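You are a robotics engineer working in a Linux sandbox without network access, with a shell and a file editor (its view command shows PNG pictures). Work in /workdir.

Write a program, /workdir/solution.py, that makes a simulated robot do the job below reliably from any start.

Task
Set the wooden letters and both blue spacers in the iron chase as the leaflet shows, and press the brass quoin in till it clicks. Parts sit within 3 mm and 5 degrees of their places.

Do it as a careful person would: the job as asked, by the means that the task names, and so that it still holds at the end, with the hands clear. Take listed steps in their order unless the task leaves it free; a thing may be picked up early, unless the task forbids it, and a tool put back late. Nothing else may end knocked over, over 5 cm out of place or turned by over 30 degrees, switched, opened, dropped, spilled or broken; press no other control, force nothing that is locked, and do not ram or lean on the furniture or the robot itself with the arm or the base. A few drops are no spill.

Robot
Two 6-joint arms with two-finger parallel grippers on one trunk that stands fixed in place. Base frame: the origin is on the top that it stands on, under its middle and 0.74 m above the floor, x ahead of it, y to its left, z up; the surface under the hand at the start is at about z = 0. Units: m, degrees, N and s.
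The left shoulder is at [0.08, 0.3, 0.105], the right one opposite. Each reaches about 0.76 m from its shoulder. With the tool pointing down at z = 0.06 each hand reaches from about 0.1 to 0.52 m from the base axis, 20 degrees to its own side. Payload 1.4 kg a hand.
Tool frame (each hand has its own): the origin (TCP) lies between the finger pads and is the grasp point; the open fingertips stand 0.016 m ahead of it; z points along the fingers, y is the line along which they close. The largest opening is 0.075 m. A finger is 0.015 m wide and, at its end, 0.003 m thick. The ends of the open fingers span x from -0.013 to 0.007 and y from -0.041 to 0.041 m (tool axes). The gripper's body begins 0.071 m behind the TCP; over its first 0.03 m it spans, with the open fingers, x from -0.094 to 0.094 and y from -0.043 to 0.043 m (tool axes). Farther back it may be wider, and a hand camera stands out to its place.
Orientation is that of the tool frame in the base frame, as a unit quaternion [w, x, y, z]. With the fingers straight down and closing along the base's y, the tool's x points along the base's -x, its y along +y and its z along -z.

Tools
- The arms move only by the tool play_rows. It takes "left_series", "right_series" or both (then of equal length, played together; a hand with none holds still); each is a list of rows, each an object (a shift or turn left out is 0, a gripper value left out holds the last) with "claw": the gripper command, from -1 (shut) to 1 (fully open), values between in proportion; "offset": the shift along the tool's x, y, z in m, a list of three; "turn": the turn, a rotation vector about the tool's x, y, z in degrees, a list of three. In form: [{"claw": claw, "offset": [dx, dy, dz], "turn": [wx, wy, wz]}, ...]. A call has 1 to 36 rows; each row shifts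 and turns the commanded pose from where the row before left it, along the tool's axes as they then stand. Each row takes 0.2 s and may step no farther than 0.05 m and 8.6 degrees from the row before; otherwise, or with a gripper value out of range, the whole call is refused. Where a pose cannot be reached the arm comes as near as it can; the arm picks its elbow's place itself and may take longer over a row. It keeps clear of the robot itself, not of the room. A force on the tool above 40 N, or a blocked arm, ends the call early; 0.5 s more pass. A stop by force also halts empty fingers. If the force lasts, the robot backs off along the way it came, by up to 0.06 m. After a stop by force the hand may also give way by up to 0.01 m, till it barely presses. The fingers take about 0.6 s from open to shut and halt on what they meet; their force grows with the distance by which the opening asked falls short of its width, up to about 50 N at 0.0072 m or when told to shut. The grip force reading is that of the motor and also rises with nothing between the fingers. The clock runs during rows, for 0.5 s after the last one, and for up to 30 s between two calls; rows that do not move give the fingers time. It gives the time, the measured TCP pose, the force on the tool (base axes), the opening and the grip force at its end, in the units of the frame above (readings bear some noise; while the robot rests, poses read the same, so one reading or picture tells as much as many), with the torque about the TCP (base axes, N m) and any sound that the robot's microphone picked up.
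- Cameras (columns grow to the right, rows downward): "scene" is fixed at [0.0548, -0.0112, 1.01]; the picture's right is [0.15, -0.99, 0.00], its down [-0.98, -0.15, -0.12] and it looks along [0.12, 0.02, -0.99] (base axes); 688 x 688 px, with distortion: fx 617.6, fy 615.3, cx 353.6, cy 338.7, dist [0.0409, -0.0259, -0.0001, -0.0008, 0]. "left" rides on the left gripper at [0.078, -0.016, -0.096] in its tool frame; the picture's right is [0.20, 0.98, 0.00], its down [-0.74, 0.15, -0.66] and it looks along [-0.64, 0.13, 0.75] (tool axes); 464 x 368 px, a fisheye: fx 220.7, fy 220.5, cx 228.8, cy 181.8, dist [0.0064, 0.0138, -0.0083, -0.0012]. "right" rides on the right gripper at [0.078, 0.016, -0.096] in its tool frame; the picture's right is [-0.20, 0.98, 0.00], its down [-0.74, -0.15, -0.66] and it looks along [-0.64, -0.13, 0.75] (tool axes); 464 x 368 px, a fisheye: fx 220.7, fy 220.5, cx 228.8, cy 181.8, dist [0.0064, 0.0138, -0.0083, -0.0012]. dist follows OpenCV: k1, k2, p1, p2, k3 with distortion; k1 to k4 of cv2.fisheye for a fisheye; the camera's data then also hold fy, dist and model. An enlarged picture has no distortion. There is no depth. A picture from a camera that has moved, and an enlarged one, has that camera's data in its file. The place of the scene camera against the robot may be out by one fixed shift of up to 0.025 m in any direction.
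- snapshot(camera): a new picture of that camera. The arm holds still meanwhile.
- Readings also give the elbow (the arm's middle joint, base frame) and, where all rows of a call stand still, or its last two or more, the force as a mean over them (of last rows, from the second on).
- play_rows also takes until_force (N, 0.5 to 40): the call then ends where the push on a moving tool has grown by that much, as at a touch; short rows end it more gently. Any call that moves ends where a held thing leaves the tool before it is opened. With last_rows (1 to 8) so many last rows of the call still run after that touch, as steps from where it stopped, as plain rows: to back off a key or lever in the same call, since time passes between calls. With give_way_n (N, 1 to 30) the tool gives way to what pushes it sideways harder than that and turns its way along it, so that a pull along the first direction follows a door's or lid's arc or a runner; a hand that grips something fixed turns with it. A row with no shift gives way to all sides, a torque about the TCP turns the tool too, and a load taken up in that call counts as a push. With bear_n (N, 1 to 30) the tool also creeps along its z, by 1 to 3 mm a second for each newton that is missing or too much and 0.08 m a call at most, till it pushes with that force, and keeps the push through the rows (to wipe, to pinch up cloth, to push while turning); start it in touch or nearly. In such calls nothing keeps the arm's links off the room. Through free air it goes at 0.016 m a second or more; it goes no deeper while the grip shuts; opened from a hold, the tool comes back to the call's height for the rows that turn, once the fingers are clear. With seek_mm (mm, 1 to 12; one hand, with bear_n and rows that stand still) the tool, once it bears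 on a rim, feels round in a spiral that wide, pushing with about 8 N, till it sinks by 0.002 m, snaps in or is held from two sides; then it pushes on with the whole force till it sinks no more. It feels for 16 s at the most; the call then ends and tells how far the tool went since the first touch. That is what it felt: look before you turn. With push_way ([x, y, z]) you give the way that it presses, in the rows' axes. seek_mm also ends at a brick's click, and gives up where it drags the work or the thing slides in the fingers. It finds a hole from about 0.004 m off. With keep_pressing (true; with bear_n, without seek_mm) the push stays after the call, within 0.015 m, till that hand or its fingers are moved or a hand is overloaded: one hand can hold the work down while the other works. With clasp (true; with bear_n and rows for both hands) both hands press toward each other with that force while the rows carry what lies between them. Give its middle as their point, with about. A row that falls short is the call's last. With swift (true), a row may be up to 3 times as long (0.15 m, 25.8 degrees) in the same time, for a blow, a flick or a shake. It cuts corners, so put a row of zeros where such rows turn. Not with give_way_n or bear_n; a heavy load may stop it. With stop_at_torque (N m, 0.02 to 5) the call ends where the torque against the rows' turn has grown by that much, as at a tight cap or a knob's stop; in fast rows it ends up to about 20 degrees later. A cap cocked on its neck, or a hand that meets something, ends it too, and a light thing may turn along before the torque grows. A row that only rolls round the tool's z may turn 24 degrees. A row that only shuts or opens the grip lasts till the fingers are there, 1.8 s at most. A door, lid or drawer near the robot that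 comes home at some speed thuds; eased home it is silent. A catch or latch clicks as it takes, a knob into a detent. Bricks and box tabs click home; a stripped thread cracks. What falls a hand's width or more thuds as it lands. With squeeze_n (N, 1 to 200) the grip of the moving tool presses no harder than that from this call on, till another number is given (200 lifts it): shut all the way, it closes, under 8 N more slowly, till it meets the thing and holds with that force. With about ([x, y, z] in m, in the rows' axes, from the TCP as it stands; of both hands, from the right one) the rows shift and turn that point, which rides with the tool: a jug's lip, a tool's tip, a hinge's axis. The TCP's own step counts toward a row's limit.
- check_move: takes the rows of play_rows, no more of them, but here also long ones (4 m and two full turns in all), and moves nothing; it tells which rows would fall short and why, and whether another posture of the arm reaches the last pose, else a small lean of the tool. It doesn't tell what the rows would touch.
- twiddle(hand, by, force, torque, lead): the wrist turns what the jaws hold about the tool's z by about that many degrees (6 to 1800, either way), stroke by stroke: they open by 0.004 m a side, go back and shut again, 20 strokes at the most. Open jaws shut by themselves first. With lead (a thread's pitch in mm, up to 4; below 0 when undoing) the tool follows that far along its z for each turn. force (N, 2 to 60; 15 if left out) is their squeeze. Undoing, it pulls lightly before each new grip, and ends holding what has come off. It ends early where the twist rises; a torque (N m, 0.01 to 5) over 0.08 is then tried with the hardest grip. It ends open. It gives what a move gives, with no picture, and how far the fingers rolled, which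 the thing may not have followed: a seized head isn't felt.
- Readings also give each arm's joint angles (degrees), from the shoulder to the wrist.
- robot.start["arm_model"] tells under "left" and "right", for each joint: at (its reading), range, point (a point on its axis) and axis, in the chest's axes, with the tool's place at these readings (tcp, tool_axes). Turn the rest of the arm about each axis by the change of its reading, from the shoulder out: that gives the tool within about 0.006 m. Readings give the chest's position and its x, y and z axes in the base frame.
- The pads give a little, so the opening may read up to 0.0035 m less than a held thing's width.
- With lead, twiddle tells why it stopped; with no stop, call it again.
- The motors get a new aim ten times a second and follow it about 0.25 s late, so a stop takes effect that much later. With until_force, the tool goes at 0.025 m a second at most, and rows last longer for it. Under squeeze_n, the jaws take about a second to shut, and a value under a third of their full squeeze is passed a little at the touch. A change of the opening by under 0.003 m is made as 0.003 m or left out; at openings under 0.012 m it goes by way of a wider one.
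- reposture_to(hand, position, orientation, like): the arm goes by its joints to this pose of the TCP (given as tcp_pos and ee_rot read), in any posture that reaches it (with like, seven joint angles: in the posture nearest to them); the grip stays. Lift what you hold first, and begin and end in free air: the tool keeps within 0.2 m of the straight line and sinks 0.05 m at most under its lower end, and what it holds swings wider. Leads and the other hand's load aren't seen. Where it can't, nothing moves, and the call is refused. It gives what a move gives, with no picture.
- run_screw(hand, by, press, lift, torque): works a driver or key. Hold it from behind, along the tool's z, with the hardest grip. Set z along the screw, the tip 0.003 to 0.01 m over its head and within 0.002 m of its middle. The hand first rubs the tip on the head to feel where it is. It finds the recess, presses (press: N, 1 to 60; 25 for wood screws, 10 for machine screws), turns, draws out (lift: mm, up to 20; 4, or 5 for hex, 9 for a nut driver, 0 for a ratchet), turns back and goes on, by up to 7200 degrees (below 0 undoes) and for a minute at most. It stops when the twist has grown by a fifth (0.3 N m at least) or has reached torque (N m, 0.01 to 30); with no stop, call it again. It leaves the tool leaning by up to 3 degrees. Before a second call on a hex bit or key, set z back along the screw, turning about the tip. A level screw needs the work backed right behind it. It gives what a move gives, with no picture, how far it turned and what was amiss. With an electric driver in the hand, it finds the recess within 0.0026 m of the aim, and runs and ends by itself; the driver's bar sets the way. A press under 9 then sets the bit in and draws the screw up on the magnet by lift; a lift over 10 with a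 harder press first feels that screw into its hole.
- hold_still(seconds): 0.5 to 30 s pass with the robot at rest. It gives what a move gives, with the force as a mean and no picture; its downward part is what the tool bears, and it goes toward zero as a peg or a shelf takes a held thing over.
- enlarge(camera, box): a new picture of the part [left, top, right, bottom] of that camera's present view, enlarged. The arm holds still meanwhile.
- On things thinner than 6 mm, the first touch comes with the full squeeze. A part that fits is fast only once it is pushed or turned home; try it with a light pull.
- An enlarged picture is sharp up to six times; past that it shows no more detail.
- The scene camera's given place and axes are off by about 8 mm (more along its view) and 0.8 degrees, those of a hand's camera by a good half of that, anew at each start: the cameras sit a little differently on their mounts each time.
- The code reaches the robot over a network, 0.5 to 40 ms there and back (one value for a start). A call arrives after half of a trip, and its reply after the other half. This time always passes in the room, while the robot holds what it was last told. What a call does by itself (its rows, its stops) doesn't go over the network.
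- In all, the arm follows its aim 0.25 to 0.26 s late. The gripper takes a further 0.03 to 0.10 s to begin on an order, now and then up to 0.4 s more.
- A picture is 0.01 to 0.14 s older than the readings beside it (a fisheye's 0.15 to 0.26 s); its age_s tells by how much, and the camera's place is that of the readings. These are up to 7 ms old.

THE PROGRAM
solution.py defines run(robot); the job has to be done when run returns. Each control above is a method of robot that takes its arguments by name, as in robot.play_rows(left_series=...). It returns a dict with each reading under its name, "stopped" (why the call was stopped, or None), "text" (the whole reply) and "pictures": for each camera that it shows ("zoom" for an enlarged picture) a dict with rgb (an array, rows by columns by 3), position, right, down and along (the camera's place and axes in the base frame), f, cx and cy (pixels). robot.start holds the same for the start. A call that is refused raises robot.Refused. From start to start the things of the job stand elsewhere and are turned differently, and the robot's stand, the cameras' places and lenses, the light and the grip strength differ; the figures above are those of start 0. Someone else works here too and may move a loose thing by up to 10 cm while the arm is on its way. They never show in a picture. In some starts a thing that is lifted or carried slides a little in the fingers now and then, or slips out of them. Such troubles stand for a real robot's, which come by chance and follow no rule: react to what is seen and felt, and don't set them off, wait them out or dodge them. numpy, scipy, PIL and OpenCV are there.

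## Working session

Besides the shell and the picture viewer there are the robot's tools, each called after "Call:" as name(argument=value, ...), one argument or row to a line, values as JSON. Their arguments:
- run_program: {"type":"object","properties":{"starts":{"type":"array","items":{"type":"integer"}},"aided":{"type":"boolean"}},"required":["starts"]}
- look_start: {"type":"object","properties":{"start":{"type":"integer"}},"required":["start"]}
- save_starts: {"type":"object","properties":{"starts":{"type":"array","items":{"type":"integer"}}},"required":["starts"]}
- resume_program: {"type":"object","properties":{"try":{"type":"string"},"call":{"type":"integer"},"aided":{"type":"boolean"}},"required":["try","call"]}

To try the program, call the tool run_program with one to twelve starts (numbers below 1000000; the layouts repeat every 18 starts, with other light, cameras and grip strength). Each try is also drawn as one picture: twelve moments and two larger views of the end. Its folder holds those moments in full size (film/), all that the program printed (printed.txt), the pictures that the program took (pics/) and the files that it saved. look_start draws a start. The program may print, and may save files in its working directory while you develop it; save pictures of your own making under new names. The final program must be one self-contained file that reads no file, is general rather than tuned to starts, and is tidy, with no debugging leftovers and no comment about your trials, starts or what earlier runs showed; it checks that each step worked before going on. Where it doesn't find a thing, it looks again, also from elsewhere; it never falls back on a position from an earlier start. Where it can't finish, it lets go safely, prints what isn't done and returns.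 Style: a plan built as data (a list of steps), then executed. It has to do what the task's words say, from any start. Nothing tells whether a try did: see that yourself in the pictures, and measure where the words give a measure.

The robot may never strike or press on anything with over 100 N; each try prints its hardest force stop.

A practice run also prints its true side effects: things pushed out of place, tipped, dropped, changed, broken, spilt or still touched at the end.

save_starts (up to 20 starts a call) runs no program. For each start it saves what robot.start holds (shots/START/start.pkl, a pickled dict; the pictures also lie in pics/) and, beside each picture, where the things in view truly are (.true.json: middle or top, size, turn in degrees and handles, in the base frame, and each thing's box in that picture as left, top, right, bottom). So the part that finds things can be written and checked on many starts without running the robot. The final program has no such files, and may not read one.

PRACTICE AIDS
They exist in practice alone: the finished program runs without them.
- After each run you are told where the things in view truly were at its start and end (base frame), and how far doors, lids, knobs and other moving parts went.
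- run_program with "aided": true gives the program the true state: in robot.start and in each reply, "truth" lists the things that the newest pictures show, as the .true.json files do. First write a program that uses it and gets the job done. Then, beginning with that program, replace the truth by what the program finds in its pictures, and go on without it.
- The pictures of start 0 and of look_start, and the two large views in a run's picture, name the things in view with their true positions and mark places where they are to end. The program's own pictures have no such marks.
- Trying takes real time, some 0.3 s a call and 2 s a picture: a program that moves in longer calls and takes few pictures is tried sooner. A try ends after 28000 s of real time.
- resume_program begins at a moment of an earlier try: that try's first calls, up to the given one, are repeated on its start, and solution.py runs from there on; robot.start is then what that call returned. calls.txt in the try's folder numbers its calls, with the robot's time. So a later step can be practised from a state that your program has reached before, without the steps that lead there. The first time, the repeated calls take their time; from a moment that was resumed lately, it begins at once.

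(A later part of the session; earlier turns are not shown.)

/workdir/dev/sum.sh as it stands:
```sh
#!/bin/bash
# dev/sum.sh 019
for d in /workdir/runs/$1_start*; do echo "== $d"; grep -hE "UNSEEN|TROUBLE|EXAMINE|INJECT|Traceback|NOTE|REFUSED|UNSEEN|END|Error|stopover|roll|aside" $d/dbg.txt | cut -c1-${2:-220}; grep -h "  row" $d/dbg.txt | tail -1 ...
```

Call:
run_program(
  starts=[110,79,83,102,52,30],
  aided=true,
)

```text
start 110: the program ran to its end; ended at 732 s after 522 calls; force stops 0; side effects: none; picture: runs/040_start110/film.png
truly, at the start (base frame, m): blue spacer middle [0.373, 0.196, 0.01], turned -157.0 degrees; letter e block middle [0.387, 0.138, 0.012], turned 46.0 degrees; letter l block middle [0.357, -0.338, 0.012], turned 175.0 degrees; letter i block middle [0.387, -0.158, 0.012], turned -57.0 degrees; letter g block middle [0.208, 0.218, 0.012], turned 66.0 degrees; letter a block middle [0.174, -0.021, 0.012], turned 54.0 degrees; letter r block middle [0.24, -0.28, 0.012], turned -79.0 degrees; letter f block middle [0.371, 0.046, 0.012], turned 168.0 degrees; blue spacer middle [0.364, -0.06, 0.01], turned 146.0 degrees; spring quoin middle [0.264, -0.206, 0.01], turned -73.0 degrees; paper fence middle [0.427, 0.31, 0.008], turned -90.0 degrees; thumb nut middle [0.342, 0.305, 0.008], turned -90.0 degrees; bearing block middle [0.348, 0.37, 0.018], turned -88.0 degrees; bearing cap middle [0.442, 0.37, 0.008], turned -93.0 degrees; bearing block middle [0.348, 0.43, 0.018], turned -88.0 degrees; thumb nut middle [0.257, 0.305, 0.008], turned -90.0 degrees
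truly, at the end (base frame, m): blue spacer middle [0.277, 0.078, 0.016], turned 90.0 degrees; letter e block middle [0.277, 0.056, 0.018], turned -90.0 degrees; letter l block middle [0.277, 0.035, 0.018], turned -90.0 degrees; letter i block middle [0.277, 0.02, 0.018], turned -90.0 degrees; letter g block middle [0.277, 0.0, 0.018], turned -90.0 degrees; letter a block middle [0.277, -0.028, 0.018], turned -90.0 degrees; letter r block middle [0.277, -0.055, 0.018], turned -90.0 degrees; letter f block middle [0.277, -0.077, 0.018], turned -90.0 degrees; blue spacer middle [0.277, -0.097, 0.016], turned 90.0 degrees; spring quoin middle [0.277, -0.119, 0.016], turned 90.0 degrees; bearing block middle [0.256, 0.43, 0.018], turned -92.0 degrees; bearing block middle [0.256, 0.37, 0.018], turned -92.0 degrees; bearing block middle [0.348, 0.43, 0.018], turned -88.0 degrees; gumming roller middle [0.247, 0.876, 0.03], turned -90.0 degrees; bearing block middle [0.348, 0.37, 0.018], turned -88.0 degrees; thumb nut middle [0.257, 0.305, 0.008], turned -90.0 degrees
Done.

start 79: the program ran to its end; ended at 705 s after 477 calls; force stops 0; side effects: none; picture: runs/040_start79/film.png
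truly, at the start (base frame, m): blue spacer middle [0.302, 0.012, 0.01], turned -76.0 degrees; letter e block middle [0.276, 0.255, 0.012], turned -119.0 degrees; letter l block middle [0.273, -0.299, 0.012], turned -76.0 degrees; letter i block middle [0.335, 0.341, 0.012], turned 131.0 degrees; letter g block middle [0.396, 0.244, 0.012], turned 114.0 degrees; letter a block middle [0.343, -0.182, 0.012], turned 48.0 degrees; letter r block middle [0.353, 0.157, 0.012], turned -6.0 degrees; letter f block middle [0.389, 0.071, 0.012], turned 158.0 degrees; blue spacer middle [0.361, 0.017, 0.01], turned 116.0 degrees; spring quoin middle [0.288, -0.108, 0.01], turned -111.0 degrees; paper fence middle [0.377, 0.41, 0.008], turned -90.0 degrees; thumb nut middle [0.292, 0.405, 0.008], turned -90.0 degrees; bearing cap middle [0.392, 0.47, 0.008], turned -93.0 degrees; bearing block middle [0.298, 0.47, 0.018], turned -88.0 degrees; thumb nut middle [0.207, 0.405, 0.008], turned -90.0 degrees; bearing cap middle [0.392, 0.53, 0.008], turned -93.0 degrees
truly, at the end (base frame, m): blue spacer middle [0.227, 0.178, 0.016], turned -90.0 degrees; letter e block middle [0.227, 0.156, 0.018], turned -90.0 degrees; letter l block middle [0.227, 0.136, 0.018], turned -90.0 degrees; letter i block middle [0.227, 0.12, 0.018], turned 90.0 degrees; letter g block middle [0.227, 0.1, 0.018], turned -90.0 degrees; letter a block middle [0.227, 0.072, 0.018], turned -90.0 degrees; letter r block middle [0.227, 0.045, 0.018], turned -90.0 degrees; letter f block middle [0.227, 0.024, 0.018], turned -90.0 degrees; blue spacer middle [0.227, 0.004, 0.016], turned 90.0 degrees; spring quoin middle [0.227, -0.019, 0.016], turned -90.0 degrees; bearing block middle [0.206, 0.53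, 0.018], turned -92.0 degrees; bearing block middle [0.206, 0.47, 0.018], turned -92.0 degrees; bearing block middle [0.298, 0.53, 0.018], turned -88.0 degrees; bearing block middle [0.298, 0.47, 0.018], turned -88.0 degrees; thumb nut middle [0.207, 0.405, 0.008], turned -90.0 degrees; thumb nut middle [0.292, 0.405, 0.008], turned -90.0 degrees
Done.

start 83: the program ran to its end; ended at 818 s after 552 calls; force stops 0; side effects: none; picture: runs/040_start83/film.png
truly, at the start (base frame, m): blue spacer middle [0.185, 0.051, 0.01], turned 34.0 degrees; letter e block middle [0.203, 0.117, 0.012], turned 74.0 degrees; letter l block middle [0.141, -0.189, 0.012], turned -159.0 degrees; letter i block middle [0.421, 0.094, 0.012], turned -134.0 degrees; letter g block middle [0.366, 0.128, 0.012], turned -21.0 degrees; letter a block middle [0.226, -0.191, 0.012], turned 160.0 degrees; letter r block middle [0.149, -0.081, 0.012], turned 34.0 degrees; letter f block middle [0.378, 0.226, 0.012], turned -173.0 degrees; blue spacer middle [0.312, -0.212, 0.01], turned 157.0 degrees; spring quoin middle [0.288, -0.367, 0.01], turned -46.0 degrees; paper fence middle [0.427, 0.31, 0.008], turned -90.0 degrees; thumb nut middle [0.342, 0.305, 0.008], turned -90.0 degrees; bearing block middle [0.348, 0.37, 0.018], turned -88.0 degrees; bearing cap middle [0.442, 0.37, 0.008], turned -93.0 degrees; bearing block middle [0.348, 0.43, 0.018], turned -88.0 degrees; thumb nut middle [0.257, 0.305, 0.008], turned -90.0 degrees
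truly, at the end (base frame, m): blue spacer middle [0.277, 0.078, 0.016], turned -90.0 degrees; letter e block middle [0.277, 0.056, 0.018], turned -90.0 degrees; letter l block middle [0.277, 0.035, 0.018], turned -90.0 degrees; letter i block middle [0.277, 0.02, 0.018], turned -90.0 degrees; letter g block middle [0.277, 0.0, 0.018], turned -90.0 degrees; letter a block middle [0.277, -0.028, 0.018], turned -90.0 degrees; letter r block middle [0.277, -0.055, 0.018], turned -90.0 degrees; letter f block middle [0.277, -0.077, 0.018], turned -90.0 degrees; blue spacer middle [0.277, -0.097, 0.016], turned -90.0 degrees; spring quoin middle [0.277, -0.119, 0.016], turned -90.0 degrees; bearing block middle [0.256, 0.43, 0.018], turned -92.0 degrees; bearing block middle [0.256, 0.37, 0.018], turned -92.0 degrees; bearing block middle [0.348, 0.43, 0.018], turned -88.0 degrees; bearing block middle [0.348, 0.37, 0.018], turned -88.0 degrees; thumb nut middle [0.257, 0.305, 0.008], turned -90.0 degrees; bearing cap middle [0.442, 0.43, 0.008], turned -93.0 degrees
set the quoin in place 10: the right arm stopped: stopped in row 8 (right hand): the held thing left the tool; the commanded pose is now the measured one
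Done.

start 102: the program ran to its end; ended at 746 s after 519 calls; force stops 0; side effects: none; picture: runs/040_start102/film.png
truly, at the start (base frame, m): blue spacer middle [0.311, 0.173, 0.01], turned 34.0 degrees; letter e block middle [0.298, 0.028, 0.012], turned 117.0 degrees; letter l block middle [0.132, -0.049, 0.012], turned -42.0 degrees; letter i block middle [0.173, -0.187, 0.012], turned -16.0 degrees; letter g block middle [0.39, 0.216, 0.012], turned 75.0 degrees; letter a block middle [0.276, 0.337, 0.012], turned -30.0 degrees; letter r block middle [0.375, 0.07, 0.012], turned -176.0 degrees; letter f block middle [0.279, 0.276, 0.012], turned -37.0 degrees; blue spacer middle [0.321, -0.173, 0.01], turned -157.0 degrees; spring quoin middle [0.334, -0.052, 0.01], turned 74.0 degrees; paper fence middle [0.377, 0.41, 0.008], turned -90.0 degrees; thumb nut middle [0.292, 0.405, 0.008], turned -90.0 degrees; bearing cap middle [0.392, 0.47, 0.008], turned -93.0 degrees; bearing block middle [0.298, 0.47, 0.018], turned -88.0 degrees; leaflet middle [0.559, 0.119, 0.133], turned -97.0 degrees; thumb nut middle [0.207, 0.405, 0.008], turned -90.0 degrees
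truly, at the end (base frame, m): blue spacer middle [0.227, 0.178, 0.016], turned -90.0 degrees; letter e block middle [0.227, 0.156, 0.018], turned -90.0 degrees; letter l block middle [0.227, 0.136, 0.018], turned -90.0 degrees; letter i block middle [0.227, 0.12, 0.018], turned 90.0 degrees; letter g block middle [0.227, 0.1, 0.018], turned -90.0 degrees; letter a block middle [0.227, 0.072, 0.018], turned -90.0 degrees; letter r block middle [0.227, 0.045, 0.018], turned -90.0 degrees; letter f block middle [0.227, 0.023, 0.018], turned -90.0 degrees; blue spacer middle [0.227, 0.003, 0.016], turned -90.0 degrees; spring quoin middle [0.227, -0.019, 0.016], turned 90.0 degrees; bearing block middle [0.206, 0.53, 0.018], turned -92.0 degrees; bearing block middle [0.206, 0.47, 0.018], turned -92.0 degrees; bearing block middle [0.298, 0.53, 0.018], turned -88.0 degrees; bearing block middle [0.298, 0.47, 0.018], turned -88.0 degrees; thumb nut middle [0.207, 0.405, 0.008], turned -90.0 degrees; thumb nut middle [0.292, 0.405, 0.008], turned -90.0 degrees
Done.

start 52: the program ran to its end; ended at 704 s after 485 calls; force stops 0; side effects: none; picture: runs/040_start52/film.png
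truly, at the start (base frame, m): blue spacer middle [0.253, 0.225, 0.01], turned -74.0 degrees; letter e block middle [0.21, 0.091, 0.012], turned 145.0 degrees; letter l block middle [0.268, -0.232, 0.012], turned -151.0 degrees; letter i block middle [0.193, -0.056, 0.012], turned 99.0 degrees; letter g block middle [0.356, 0.157, 0.012], turned 24.0 degrees; letter a block middle [0.333, -0.226, 0.012], turned -55.0 degrees; letter r block middle [0.189, -0.153, 0.012], turned 102.0 degrees; letter f block middle [0.328, 0.292, 0.012], turned -142.0 degrees; blue spacer middle [0.372, 0.062, 0.01], turned 171.0 degrees; spring quoin middle [0.291, -0.154, 0.01], turned 55.0 degrees; paper fence middle [0.427, 0.36, 0.008], turned -90.0 degrees; thumb nut middle [0.342, 0.355, 0.008], turned -90.0 degrees; bearing block middle [0.348, 0.42, 0.018], turned -88.0 degrees; bearing cap middle [0.442, 0.42, 0.008], turned -93.0 degrees; thumb nut middle [0.257, 0.355, 0.008], turned -90.0 degrees; bearing block middle [0.256, 0.42, 0.018], turned -92.0 degrees
truly, at the end (base frame, m): blue spacer middle [0.277, 0.128, 0.016], turned -90.0 degrees; letter e block middle [0.277, 0.106, 0.018], turned -90.0 degrees; letter l block middle [0.277, 0.086, 0.018], turned -90.0 degrees; letter i block middle [0.277, 0.07, 0.018], turned 90.0 degrees; letter g block middle [0.277, 0.05, 0.018], turned -90.0 degrees; letter a block middle [0.277, 0.022, 0.018], turned -90.0 degrees; letter r block middle [0.277, -0.005, 0.018], turned -90.0 degrees; letter f block middle [0.277, -0.027, 0.018], turned -90.0 degrees; blue spacer middle [0.277, -0.047, 0.016], turned 90.0 degrees; spring quoin middle [0.277, -0.069, 0.016], turned 90.0 degrees; bearing block middle [0.256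, 0.48, 0.018], turned -92.0 degrees; bearing block middle [0.256, 0.42, 0.018], turned -92.0 degrees; bearing block middle [0.348, 0.48, 0.018], turned -88.0 degrees; bearing block middle [0.348, 0.42, 0.018], turned -88.0 degrees; thumb nut middle [0.257, 0.355, 0.008], turned -90.0 degrees; thumb nut middle [0.342, 0.355, 0.008], turned -90.0 degrees
Done.

start 30: the program ran to its end; ended at 885 s after 641 calls; force stops 0; side effects: none; picture: runs/040_start30/film.png
truly, at the start (base frame, m): blue spacer middle [0.311, 0.173, 0.01], turned 34.0 degrees; letter e block middle [0.298, 0.028, 0.012], turned 117.0 degrees; letter l block middle [0.132, -0.049, 0.012], turned -42.0 degrees; letter i block middle [0.173, -0.187, 0.012], turned -16.0 degrees; letter g block middle [0.39, 0.216, 0.012], turned 75.0 degrees; letter a block middle [0.276, 0.337, 0.012], turned -30.0 degrees; letter r block middle [0.375, 0.07, 0.012], turned -176.0 degrees; letter f block middle [0.279, 0.276, 0.012], turned -37.0 degrees; blue spacer middle [0.321, -0.173, 0.01], turned -157.0 degrees; spring quoin middle [0.334, -0.052, 0.01], turned 74.0 degrees; paper fence middle [0.377, 0.41, 0.008], turned -90.0 degrees; thumb nut middle [0.292, 0.405, 0.008], turned -90.0 degrees; bearing cap middle [0.392, 0.47, 0.008], turned -93.0 degrees; bearing block middle [0.298, 0.47, 0.018], turned -88.0 degrees; leaflet middle [0.559, 0.119, 0.133], turned -97.0 degrees; thumb nut middle [0.207, 0.405, 0.008], turned -90.0 degrees
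truly, at the end (base frame, m): blue spacer middle [0.227, 0.178, 0.016], turned -90.0 degrees; letter e block middle [0.227, 0.156, 0.018], turned -90.0 degrees; letter l block middle [0.227, 0.135, 0.018], turned -90.0 degrees; letter i block middle [0.227, 0.12, 0.018], turned 90.0 degrees; letter g block middle [0.227, 0.1, 0.018], turned -90.0 degrees; letter a block middle [0.227, 0.072, 0.018], turned -90.0 degrees; letter r block middle [0.227, 0.045, 0.018], turned -90.0 degrees; letter f block middle [0.227, 0.023, 0.018], turned -90.0 degrees; blue spacer middle [0.227, 0.003, 0.016], turned -90.0 degrees; spring quoin middle [0.227, -0.019, 0.016], turned 90.0 degrees; bearing block middle [0.206, 0.53, 0.018], turned -92.0 degrees; bearing block middle [0.206, 0.47, 0.018], turned -92.0 degrees; bearing block middle [0.298, 0.53, 0.018], turned -88.0 degrees; bearing block middle [0.298, 0.47, 0.018], turned -88.0 degrees; thumb nut middle [0.207, 0.405, 0.008], turned -90.0 degrees; thumb nut middle [0.292, 0.405, 0.008], turned -90.0 degrees
set the I in place 4: the right hand did not get to its place
Done.
```

```bash
cd /workdir && dev/sum.sh 040 200 | grep -vE "stopover|END" | cut -c1-260; n=$(grep -n "did not get" runs/040_start30/dbg.txt | cut -d: -f1); sed -n "$((n-36)),$((n+8))p" runs/040_start30/dbg.txt | grep -v locate | cut -c1-200
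```

```text
== /workdir/runs/040_start102
[511 727.5 p191] NOTE play_rows None ['heard: snap']
[519 745.5 p193]   row [('spacer', 0.98, -0.0, 0.0), ('E', 0.98, -0.1, 0.0), ('L', 0.66, -0.3, 0.0), ('I', 0.71, -0.4, 0.0), ('G', 0.78, -0.3, 0.0), ('A', 0.74, -0.6, 0.0), ('R', 0.83, -0.6, 0.0), ('F', 0.79, -0.3, 0.0), ('spacer', 1.0, -0.5, 0.0), ('quoin', 0
Done.
== /workdir/runs/040_start110
[514 714.1 p201] NOTE play_rows None ['heard: snap']
[522 731.9 p203]   row [('spacer', 1.0, 0.0, -0.0), ('E', 0.96, -0.2, 0.0), ('L', 0.73, -0.1, -0.0), ('I', 0.71, -0.2, -0.0), ('G', 0.85, -0.1, -0.0), ('A', 0.8, -0.3, -0.0), ('R', 0.83, -0.2, -0.0), ('F', 0.79, -0.4, -0.0), ('spacer', 1.0, -0.4, -0.0), ('quoi
Done.
== /workdir/runs/040_start30
[288 384.5 p110] TROUBLE the right hand did not get to its place
[633 868.6 p226] NOTE play_rows None ['heard: snap']
[641 884.5 p228]   row [('spacer', 0.94, 0.5, 0.0), ('E', 0.95, 0.2, 0.0), ('L', 0.75, 0.1, 0.0), ('I', 0.71, 0.1, -0.0), ('G', 0.83, 0.2, 0.0), ('A', 0.82, -0.1, 0.0), ('R', 0.83, -0.1, 0.0), ('F', 0.76, -0.2, 0.0), ('spacer', 1.0, -0.3, 0.0), ('quoin', 0.98,
Done.
== /workdir/runs/040_start52
[477 686.2 p183] NOTE play_rows None ['heard: snap']
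[485 704.1 p185]   row [('spacer', 0.97, 0.1, 0.0), ('E', 0.97, -0.7, 0.0), ('L', 0.76, -1.1, 0.0), ('I', 0.92, -1.3, 0.0), ('G', 0.84, -1.4, 0.0), ('A', 0.88, -1.9, 0.0), ('R', 0.84, -2.0, 0.0), ('F', 0.78, -1.8, 0.0), ('spacer', 1.0, -1.6, 0.0), ('quoin', 0.
Done.
== /workdir/runs/040_start79
[469 685.9 p174] NOTE play_rows None ['heard: snap']
[477 704.5 p176]   row [('spacer', 0.97, 0.3, 0.0), ('E', 0.91, -0.1, -0.0), ('L', 0.7, -0.1, 0.0), ('I', 0.86, -0.3, 0.0), ('G', 0.81, -0.2, 0.0), ('A', 0.83, -0.5, -0.0), ('R', 0.83, -0.6, 0.0), ('F', 0.79, -0.9, 0.0), ('spacer', 1.0, -0.8, 0.0), ('quoin', 0
Done.
== /workdir/runs/040_start83
[455 659.4 p176] NOTE play_rows stopped in row 8 (right hand): the held thing left the tool; the commanded pose is now the measured one ['stopped in row 8 (right hand): the held thing left the tool; t
[455 659.4 p176] TROUBLE the right arm stopped: stopped in row 8 (right hand): the held thing left the tool; the commanded pose is now the measured one
[544 799.8 p203] NOTE play_rows None ['heard: snap']
[552 817.7 p205]   row [('spacer', 1.0, 0.2, -0.0), ('E', 0.95, -0.1, -0.0), ('L', 0.69, -0.2, -0.0), ('I', 0.67, -0.3, 0.0), ('G', 0.73, -0.2, 0.0), ('A', 0.75, -0.5, 0.0), ('R', 0.79, -0.5, 0.0), ('F', 0.75, -0.1, -0.0), ('spacer', 1.0, -0.2, 0.0), ('quoin',
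Done.
[264 354.9 p99]   see I [ 0.06 -0.11  0.    0.    0.    0.44]
[265 357.4 p99]   go r [ 167.85 -177.85   44.61] miss [-2.54 -2.71 -2.09 -0.16  0.73 -0.24] F [0.1, 0.3, 1.7]
[266 357.4 p100]   see I [-0.02 -0.07  0.    0.    0.   -0.18]
[267 359.6 p100]   go r [ 167.84 -177.91   28.61] miss [-1.89 -1.85 -0.99 -0.11  0.8   0.15] F [-0.5, -0.1, 0.8]
[268 359.6 p101]   see I [-0.14  0.09  0.    0.    0.   -0.01]
[269 360.9 p101]   open 0 34.8 56.7
[270 363.2 p101]   go r [ 165.97 -179.71   73.  ] miss [-0.66 -2.32 -0.75 -0.1  -0.01 -0.29] F [-0.1, 0.6, -2.5]
[271 363.2 p102]   held I 1.0 slid [0. 0. 0. 0. 0. 0.] in chase [272.07 -54.45  45.04] [-0.14 -0.38 74.14] TRUE err [ 2.27 -1.58 -0.56] yaw 0.6 tilt 0
[273 367.9 p102]   go r [223.7  116.53  73.  ] miss [-1.35 -1.17 -0.26 -0.52 -0.04 -0.09] F [-1.3, -6.0, -1.0]
[274 367.9 p103]   held I 1.0 slid [0. 0. 0. 0. 0. 0.] in chase [-29.45  -0.69  43.14] [-0.02 -1.13 -0.09] TRUE err [-1.15 -2.53  1.54] yaw 0.3 tilt 2
[275 370.2 p103]   go r [223.7  116.53  59.74] miss [-0.33 -1.51 -0.18 -0.73 -0.02 -0.07] F [1.4, 2.2, 1.4]
[276 370.2 p104]   held I 0.55 slid [ 8.1   0.   -3.62  0.   16.3   0.  ] in chase [-23.48  -0.25  34.76] [  0.11 -16.89  -0.02] TRUE err [-0.72 -7.41  2.66] yaw 0.4 tilt 1
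[277 372.7 p104]   go r [223.69 117.94  57.59] miss [ 0.53 -1.89 -1.9  -0.72  0.04 -0.08] F [2.0, 3.5, 0.8]
[278 372.7 p105]   held I 0.41 slid [ -1.22   0.    -4.31  -0.   -16.77  -0.  ] in chase [-28.39   1.01  34.08] [-0.03 15.72 -0.  ] TRUE err [ -0.42 -11.88   5.06] yaw 0.4 tilt 15
[279 375.2 p105]   go r [223.63 125.    53.28] miss [ 0.98 -0.91  2.76  0.03 -0.25 -0.3 ] F [-1.4, -4.9, 0.8]
[280 375.2 p106]   held I 0.41 slid [0. 0. 0. 0. 0. 0.] in chase [-31.71   1.07  34.24] [ 0.27 -0.17 -0.25] TRUE err [ -0.46 -10.45   7.64] yaw 1.2 tilt 1
[281 377.5 p106]   go r [223.63 125.    39.28] miss [ 0.62 -2.23 13.9   0.68 -0.58 -0.25] F [0.0, 1.9, 9.2]
[282 377.5 p107]   held I 0.41 slid [0. 0. 0. 0. 0. 0.] in chase [-31.66   0.86  33.32] [ 0.71  0.8  -0.25] TRUE err [ -0.76 -10.69   6.72] yaw 1.2 tilt 0
[283 379.9 p107]   go r [223.63 125.    39.28] miss [ 0.32 -1.39 15.22  0.93 -0.58 -0.23] F [-0.2, -3.1, 6.8]
[284 379.9 p108]   held I 0.41 slid [0. 0. 0. 0. 0. 0.] in chase [-31.91   0.73  33.68] [ 0.62  0.88 -0.26] TRUE err [ -0.87 -10.45   7.08] yaw 1.2 tilt 0
[285 382.2 p108]   go r [223.63 125.    39.28] miss [ 0.95 -0.62 15.68  0.71 -0.55 -0.11] F [-2.0, -5.3, 11.7]
[286 382.2 p109]   held I 0.41 slid [0. 0. 0. 0. 0. 0.] in chase [-32.12   0.98  33.59] [ 0.5   0.52 -0.09] TRUE err [ -0.61 -10.17   6.99] yaw 0.3 tilt 0
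[287 384.5 p109]   go r [223.63 125.    39.28] miss [ 0.8  -1.11 15.01  0.19 -0.35 -0.1 ] F [-2.6, -6.5, 11.3]
[288 384.5 p110]   held I 0.41 slid [0. 0. 0. 0. 0. 0.] in chase [-32.19   1.12  33.54] [ 0.39  0.2  -0.09] TRUE err [ -0.44 -11.03   6.94] yaw 0.3 tilt 1
[288 384.5 p110] TROUBLE the right hand did not get to its place
[289 385.6 p110]   open 0 34.8 57.0
[292 391.4 p110]   go r [222.11 125.46  73.  ] miss [-0.41 -0.93 -2.93 -0.02 -0.03  0.09] F [-1.5, -3.4, -2.3]
[294 393.9 p110]   go r [132. 112.  73.] miss [-3.02 -1.2  -7.14 -0.83  0.06  0.07] F [1.0, 3.5, 0.1]
[295 396.5 p110]   go r [132.   112.    22.04] miss [-2.93 -5.52  7.74  0.02 -0.44  0.01] F [0.2, 2.0, 8.4]
[296 398.0 p110]   go r [129.07 106.48  29.77] miss [-0.01  0.02  0.    0.01  0.   -0.  ] F [1.1, -0.3, 1.1]
[297 399.1 p110]   open 46.8 46.9 0.0
[298 401.5 p110]   go r [129.05 106.52  73.  ] miss [-0.18  0.49 -2.47 -1.2   0.1   0.02] F [0.1, -2.1, -1.9]
[305 413.9 p113] SURVEY loose [('F', 0.93), ('R', 0.87), ('G', 0.93), ('A', 0.8), ('quoin', 0.7), ('spacer', 0.65), ('I', 1.0)] odd []
```

View /workdir/runs/040_start110/film.png

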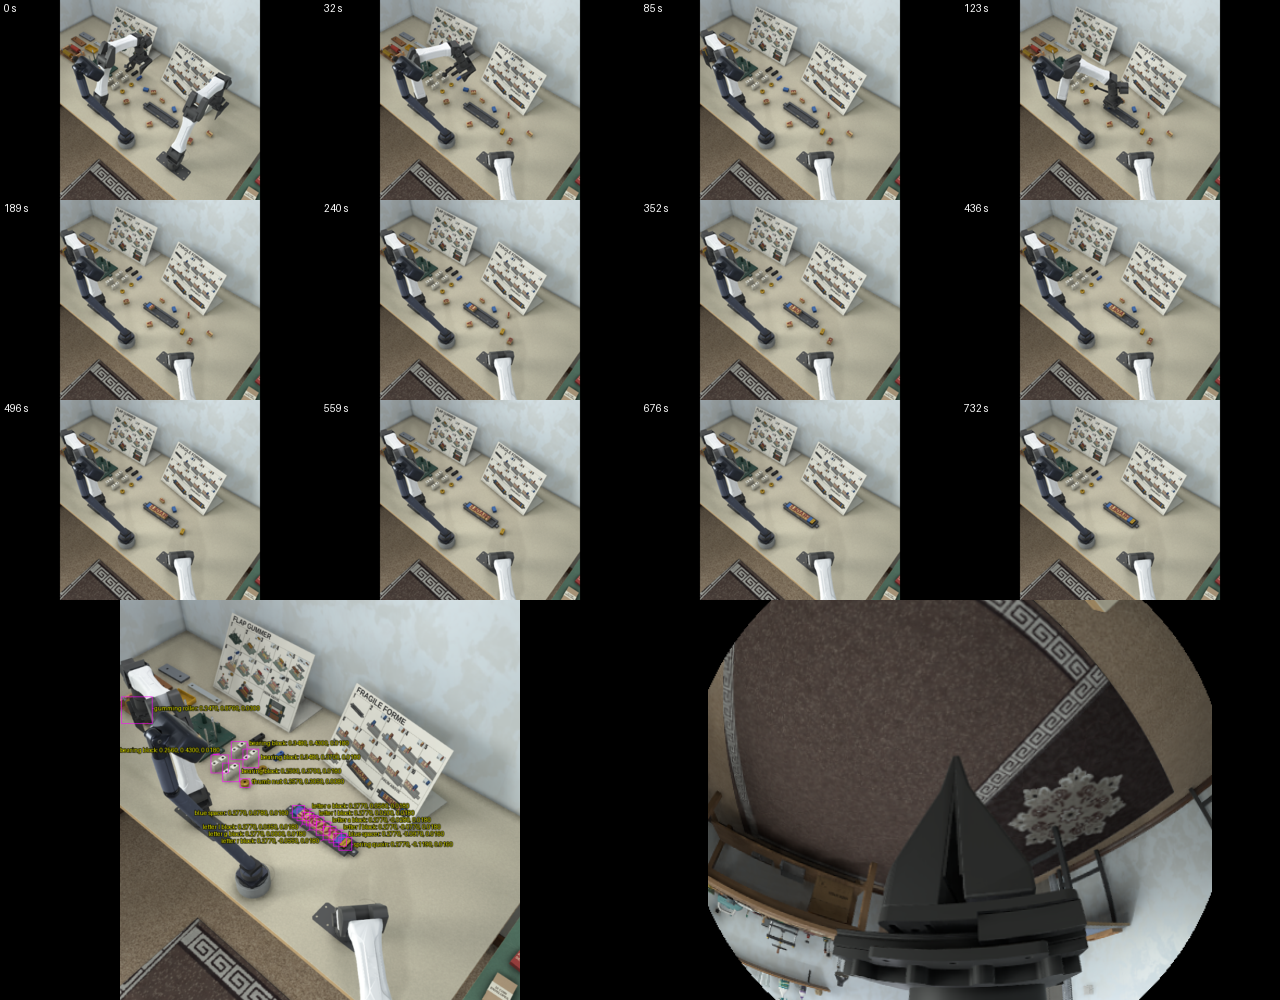

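```bash
cd /workdir && wc -l src/*.py && cat build.sh && cat src/g_job.py
```

```text
   68 src/a_geometry.py
  256 src/b_shapes.py
  239 src/c_vision.py
  260 src/d_arm.py
  306 src/e_bench.py
  258 src/f_plan.py
  364 src/g_job.py
 1751 total
#!/bin/bash
# ./build.sh [dev [inject-file]]
cd /workdir
if [ "$1" = dev ]; then
  cat src/[a-y]_*.py > dev/full.py
  cat dev/full.py dev/z_debug.py $2 > solution.py
else cat src/[a-y]_*.py > solution.py; fi
python3 -c "exec(open('solution.py').read())"


# ------------------------------------------------------------------ the job

CRUISE = 0.073          # on the way, the TCP is this high at least
CLEAR = 0.045           # and so is every bit of the hand and its load
SLOW = 0.012            # metres a row, near things
HOVER = RIM - FLOOR + 3 * MM
HARDEST_PRESS = 34      # newtons
ASIDE = READY + [20 * DEG, 0, 0, 0, 0, 0]
HIDING_PLACES = [(x, side * y) for x, y in [(0.22, 0.42), (0.38, 0.4), (0.4, 0.15), (0.15, 0.12)] for side in (-1, 1)]


def gripped(part, tool):
    """The part in the tool frame, as the shut fingers turn it flat to their pads and centre it."""
    part = Part(part.kind, inv(tool) @ part.pose).squared(np.eye(3)[1])
    return Part(part.kind, pose((0, -part.corners[:, 1].mean(), 0)) @ part.pose)


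def backed_off(tool, by):
    """The pose lifted along the planes of the finger pads."""
    return pose((UP - tool[:3, 1] * tool[2, 1]) * by) @ tool


def aloft(arm, tool):
    """The pose raised so that it passes over everything on the table."""
    return raised(tool, max(CRUISE - tool[2, 3], CLEAR - apply(tool, arm.outline)[:, 2].min(), 0))


class Compositor:
    def __init__(self, robot):
        self.robot = robot
        self.arms = [Arm(robot, side) for side in ("left", "right")]
        self.bench = Bench(robot)
        self.planner = Planner(self.bench, self.arms)
        self.locked = False

    # getting about

    def rise(self, arm):
        if arm.aim is None:
            arm.take_aim()
        above = aloft(arm, arm.tool)
        if above[2, 3] > arm.tool[2, 3] + 5 * MM:
            arm.go(above, 0.02)

    def head_for(self, arm, q):
        """Goes up, and on to where the way to the joints q is straight and free."""
        self.rise(arm)
        for stop in [*arm.way_out[:-1], ASIDE] if arm.parked else []:
            arm.glide(stop)
        for stop in self.planner.route(arm, q) if self.bench.surveyed else []:
            arm.glide(stop)

    def travel(self, arm, goal):
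        """Goes to above the goal, once the other arm is out of the way."""
        self.park(self.arms[arm is self.arms[0]])
        above = aloft(arm, goal)
        self.head_for(arm, arm.solve(above)[0])
        arm.go(above)

    def park(self, arm):
        if not arm.parked:
            folded = np.r_[min(arm.links[0], ASIDE[0]), READY[1:]]
            self.head_for(arm, folded)
            for stop in folded, *arm.way_out:
                arm.glide(stop)

    def settle(self, arm, goal, measure, slack):
        """Brings the hand to a goal that is measured anew after each move. The slack is along the tool's axes."""
        for _ in range(4):
            arm.go(goal(), SLOW)
            measure()
            miss = np.max(np.abs(gap(np.eye(4), inv(goal()) @ arm.tool)) / slack)
            if miss < 1:
                break
        if miss > 2.5:
            raise Trouble(f"the {arm.side} hand did not get to its place")

    # looking

    def see(self, arm, part):
        """Measures the hand and a part that stands on the bench against each other."""
        things = self.bench.things
        seen = fit_part(part, ON_TABLE, arm.look(things).behind(t for t in things if t is not part))
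        if seen.match < 0.3:
            self.bench.loose.remove(part)
            self.bench.doubted.append(part.centre)
            raise Trouble(f"the {part.kind} is not where it was")
        part.pose = seen.pose

    def see_held(self, arm):
        """Measures where the hand is, and whether the part has slid in its fingers. Gives the part's pose.
        Distance from the camera is seen poorly, so only a slide that shows in the picture is believed,
        and one across the fingers, or a turn, only where the part's top faces the hand."""
        view, held = arm.look(self.bench.things).view, arm.held
        if arm.opening < 5 * MM:
            raise Trouble(f"the {held.kind} has slipped out of the fingers")
        fingers = [solid_moved(solid, np.eye(4), 0.5 * MM) for solid in gripper_shape(arm.opening).solids]
        shot = Shot(view, arm.mount, fingers).behind(Part(t.kind, inv(arm.tool) @ t.pose) for t in self.bench.things)
        seen = fit_part(held, [0, 0, 4 * MM, 0, 0, 0], shot)
        if seen.match < 0.5 or norm(seen.centre - held.centre) > 5 * MM:
            facing = held.pose[2, 2] < -0.85
            sigmas = np.array([facing * MM, 0, 1.5 * MM, 0, facing * 2 * DEG, 0])
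            free = [fit_part(held, sigmas * k, shot) for k in (2, 6)]
            seen = max(seen, *free, key=lambda part: part.match)
        if seen.match < 0.35:
            raise Trouble(f"the {held.kind} has shifted in the fingers")
        if norm(shot.pixels(seen.corners) - shot.pixels(held.corners), axis=1).mean() > 2.8:
            arm.held = seen
        return arm.tool @ arm.held.pose

    def look_at(self, place, yaw):
        """A picture of a place from a hand that stands a little off it; none if no hand can get there."""
        way = self.planner.best_pose([flat(*place[:2], yaw, 0.085) @ pose((-0.04, 0, 0)) @ DOWN], WIDEST)
        if not way:
            return []
        arm, tool = way
        arm.open(WIDEST)
        self.travel(arm, tool)
        return [arm.look(self.bench.things)]

    def inspect(self):
        """Looks at the odd patches from all sides."""
        bench = self.bench
        for shot, guesses in bench.odd:
            best = max(guesses, key=rating)
            if bench.lacks(best.kind):
                x, y, _ = min(best.pose[:3, :3].T, key=lambda axis: abs(axis[2]))
                shots = [shot.behind(bench.things) for yaw in np.arctan2(y, x) + YAWS[::3]
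                         for shot in self.look_at(best.centre, yaw)]
                bench.examine(guesses, [shot, *shots])

    def search(self):
        """Clears up odd patches, and seeks a missing part where the scene camera can't see."""
        self.inspect()
        for place in HIDING_PLACES:
            for shot in self.look_at(place, np.sign(place[1]) * 45 * DEG) if self.bench.next_is_missing else []:
                self.bench.scan(TopView(shot), lambda _: shot)
                self.inspect()
        self.bench.map_clutter()

    # handling parts

    def take(self, move):
        arm, part, grip = move.arm, move.part, move.grip
        arm.open(grip.opening)
        self.travel(arm, part.pose @ grip.tool)
        self.see(arm, part)
        spare = (grip.opening - grip.span) / 2
        for height, slack in (16 * MM, [3 * MM, spare / 2, 5 * MM]), (0, [2 * MM, spare / 2, 1.7 * MM]):
            self.settle(arm, lambda: backed_off(part.pose @ grip.tool, height), partial(self.see, arm, part),
                        np.r_[slack, [3 * DEG] * 3])
        arm.open(0)
        self.bench.loose.remove(part)
        if not grip.width - 4.5 * MM < arm.opening < grip.span + 2 * MM:
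            arm.open(grip.opening)
            self.bench.doubted.append(part.centre)
            raise Trouble(f"the fingers did not close on the {part.kind}")
        arm.held = gripped(part, arm.tool)
        self.rise(arm)
        self.see_held(arm)

    def tool_for(self, arm, goal):
        """The tool pose that has the held part at the goal."""
        tool = goal @ inv(arm.held.pose)
        if self.planner.room(apply(tool, gripper_points(arm.opening))) < -3 * MM:
            raise Trouble(f"the {arm.held.kind} has slid too far in the fingers")
        return tool

    def carry(self, arm, goal, slack):
        """Brings the held part to a pose in free air."""
        self.settle(arm, partial(self.tool_for, arm, goal), partial(self.see_held, arm), slack)

    def lower(self, arm, goal):
        """Brings the held part towards a pose where it may touch things. Gives the pose it has come to."""
        arm.go(self.tool_for(arm, goal), SLOW / 2, touching=True)
        return self.see_held(arm)

    def shove(self, arm, goal):
        """Pushes the held part along the chase, and the row before it, till it stands at the goal."""
        way = -self.bench.chase.pose[:3, 0]
        at = self.lower(arm, pose(way * 1.5 * MM) @ goal)
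        for _ in range(4):
            if self.bench.along(at) < self.bench.along(goal) + 0.7 * MM:
                break
            arm.push(way * 2.5 * MM)
            at = self.see_held(arm)

    def release(self, arm, opening):
        arm.go(arm.tool, touching=True)
        arm.held = None
        arm.open(opening)
        self.rise(arm)

    def put_down(self, arm, goal, opening):
        self.travel(arm, goal @ inv(arm.held.pose))
        self.see_held(arm)
        self.carry(arm, raised(goal, 6 * MM), np.r_[[6 * MM] * 3, [4 * DEG] * 3])
        if self.lower(arm, raised(goal, -MM))[2, 3] > goal[2, 3] + 6 * MM:
            raise Trouble(f"the {arm.held.kind} did not get down to the table")
        self.planner.stops.append(self.planner.stage(Part(arm.held.kind, goal)))
        self.release(arm, opening)

    def set_in(self, arm, seat, opening):
        """Lowers the held part into the chase and packs it against the row. A part that
        has no room to spare packs the row first, and goes down along its neighbour."""
        bench, kind = self.bench, arm.held.kind
        axis, across = bench.chase.pose[:3, :2].T
        packed = pose(axis * (PLACES[len(bench.row)] - bench.along(seat))) @ seat
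        tight = bench.along(seat) + WIDTHS[kind] / 2 > WELL_HALF[0] - 3 * MM
        hand = apply(inv(bench.chase.pose) @ seat @ inv(arm.held.pose), arm.outline)
        if not tight:       # the fingers may be wider than the part
            seat = pose(axis * (bench.row_end() + GAP - hand[hand[:, 2] < FLOOR + BODY + RELIEF, 0].min())) @ seat
        self.travel(arm, seat @ inv(arm.held.pose))
        self.see_held(arm)
        self.carry(arm, raised(seat, HOVER + 14 * MM), np.r_[2.5 * MM, 3 * MM, 5 * MM, [4 * DEG] * 3])
        for offset in np.array([0, 0, 1.2, -1.2, 0.6, -0.6, 2.4, -2.4]) * MM:
            aside = pose(across * offset)
            self.carry(arm, aside @ raised(seat, HOVER), np.r_[2.5 * MM, 0.8 * MM, 2 * MM, [1.5 * DEG] * 3])
            if tight:
                self.shove(arm, aside @ raised(packed, HOVER))
            if self.lower(arm, aside @ (pose(-axis * MM) @ packed if tight else seat))[2, 3] < RIM - 3 * MM:
                break
        else:
            raise Trouble(f"the {kind} did not go into the chase")
        if not tight:
            self.shove(arm, raised(packed, 0.7 * MM))
        x = bench.along(arm.tool @ arm.held.pose)
        self.release(arm, opening)
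        bench.row.append(Part(kind, pose(axis * (x - bench.along(seat))) @ seat))

    def let_go(self, arm):
        """Puts what the hand still holds down on the table, by feel."""
        arm.open(0)
        if arm.opening > 5 * MM:
            tool = self.planner.refuge(arm)
            self.planner.failed.append((arm, tool))
            self.travel(arm, tool)
            arm.go(tool, SLOW, touching=True)
            self.release(arm, arm.opening + 12 * MM)
        arm.held = None

    # the steps of the plan

    def calibrate(self):
        """Each camera is fitted to its fingers, against another background if need be."""
        for arm in self.arms:
            for swing in 0, -20, -40, -70:
                if not arm.calibrated:
                    if swing:
                        arm.glide(READY + [swing * DEG, 0, 0, 0, 0, 0])
                    arm.calibrate()

    def find_hand(self, arm):
        """Learns where the hand truly is, from three looks at the chase and the parts."""
        side, (x, y) = np.sign(arm.points[0, 1]), self.bench.chase.pose[:2, 3]
        arm.forget()
        for dx, dy, yaw in (-0.02, 0.05, -70), (-0.07, 0.02, 0), (0.04, 0.1, -110):
            self.travel(arm, flat(x + dx, np.clip(side * y + dy, 0, 0.2) * side, side * yaw * DEG, 0.1) @ DOWN)
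            arm.look(self.bench.things)

    def fill(self):
        """Brings the next part of the row one move nearer to its place."""
        filled = len(self.bench.row)
        self.search()
        if len(self.bench.row) > filled:
            return
        move = self.planner.next_move()
        tool = move.part.pose @ move.grip.tool
        try:
            self.take(move)
            tool = move.goal @ move.grip.tool
            (self.set_in if move.into_chase else self.put_down)(move.arm, move.goal, move.grip.opening)
        except Trouble:
            self.planner.failed.append((move.arm, tool))
            raise

    def lock(self):
        """Presses on the quoin with the shut fingertips, ever harder, till it clicks."""
        quoin, tip = self.bench.row[-1], pose(-TIP_CORNERS.mean(0))
        over = apply(quoin.pose, (0, 0, BODY + 8 * MM))
        way = self.planner.best_pose([pose(over, (0, 0, yaw)) @ DOWN @ tip for yaw in YAWS], 0, quoin)
        if not way:
            raise Trouble("no hand can reach the quoin")
        arm, tool = way
        self.planner.failed.append(way)
        arm.open(0)
        self.travel(arm, tool)
        arm.look(self.bench.things)
        for height in 6 * MM, -3 * MM:
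            self.settle(arm, lambda: raised(tool, height), partial(arm.look, self.bench.things),
                        np.r_[1.2 * MM, 1.2 * MM, 2 * MM, [2 * DEG] * 3])
        reply = arm.go(raised(tool, -10 * MM), SLOW / 2, touching=True)
        for _ in range(20):
            self.locked = any(sound in reply.get("heard", "") for sound in ("snap", "click"))
            if self.locked or norm(reply[arm.side + "_contact_force"]) > HARDEST_PRESS:
                break
            reply = arm.push(-3 * MM * UP)
        arm.go(tool, SLOW, touching=True)
        if not self.locked:
            raise Trouble("the quoin did not click")

    def stand_back(self):
        """Sets down what is still held, takes the hands away and looks the bench over."""
        for arm in self.arms:
            if arm.held:
                self.let_go(arm)
        for arm in self.arms:
            self.park(arm)
        if self.bench.chase:
            self.bench.survey()

    def give_up(self):
        """Lowers what is still held straight down till it touches, and leaves it there."""
        for arm in self.arms:
            if arm.held:
                rows = [{"offset": (arm.read[2, :3] * -0.005).tolist()}] * 30
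                arm.note(self.robot.play_rows(**{arm.side + "_series": rows}, until_force=12))
                arm.open(arm.opening + 12 * MM)
                arm.take_aim()


@dataclass
class Step:
    name: str
    act: callable
    done: callable
    tries: int


def make_plan(job):
    bench = job.bench
    return [Step("fit the hand cameras", job.calibrate, lambda: all(arm.calibrated for arm in job.arms), 2),
            Step("find the chase", bench.find_chase, lambda: bench.chase, 3),
            *(Step(f"find the {arm.side} hand", partial(job.find_hand, arm), lambda arm=arm: arm.trust >= 2, 6)
              for arm in job.arms),
            *(Step(f"set the {kind} in place {place}", job.fill, lambda place=place: len(bench.row) >= place, 24)
              for place, kind in enumerate(ROW, 1)),
            Step("press the quoin in", job.lock, lambda: job.locked, 3)]


def run(robot):
    """Always works on the first step that is not done, and looks the bench over after each."""
    def attempt(name, act):
        try:
            act()
        except (Trouble, robot.Refused, ValueError) as trouble:     # a fit to too little raises the last
            print(f"{name}: {trouble}")
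            for arm in job.arms:        # a stop of one arm moves the robot's aim for both
                arm.aim = None
            return False
        return True

    job = Compositor(robot)
    plan = make_plan(job)
    while (to_do := [step for step in plan if not step.done()]) and to_do[0].tries and not job.locked:
        to_do[0].tries -= 1
        attempt(to_do[0].name, to_do[0].act)
        if not any(attempt("stand back", job.stand_back) for _ in range(5)):
            attempt("let go", job.give_up)
            break
    left = [step.name for step in plan if not step.done()]
    print("Not done: " + ", ".join(left) if left else "Done.")
```

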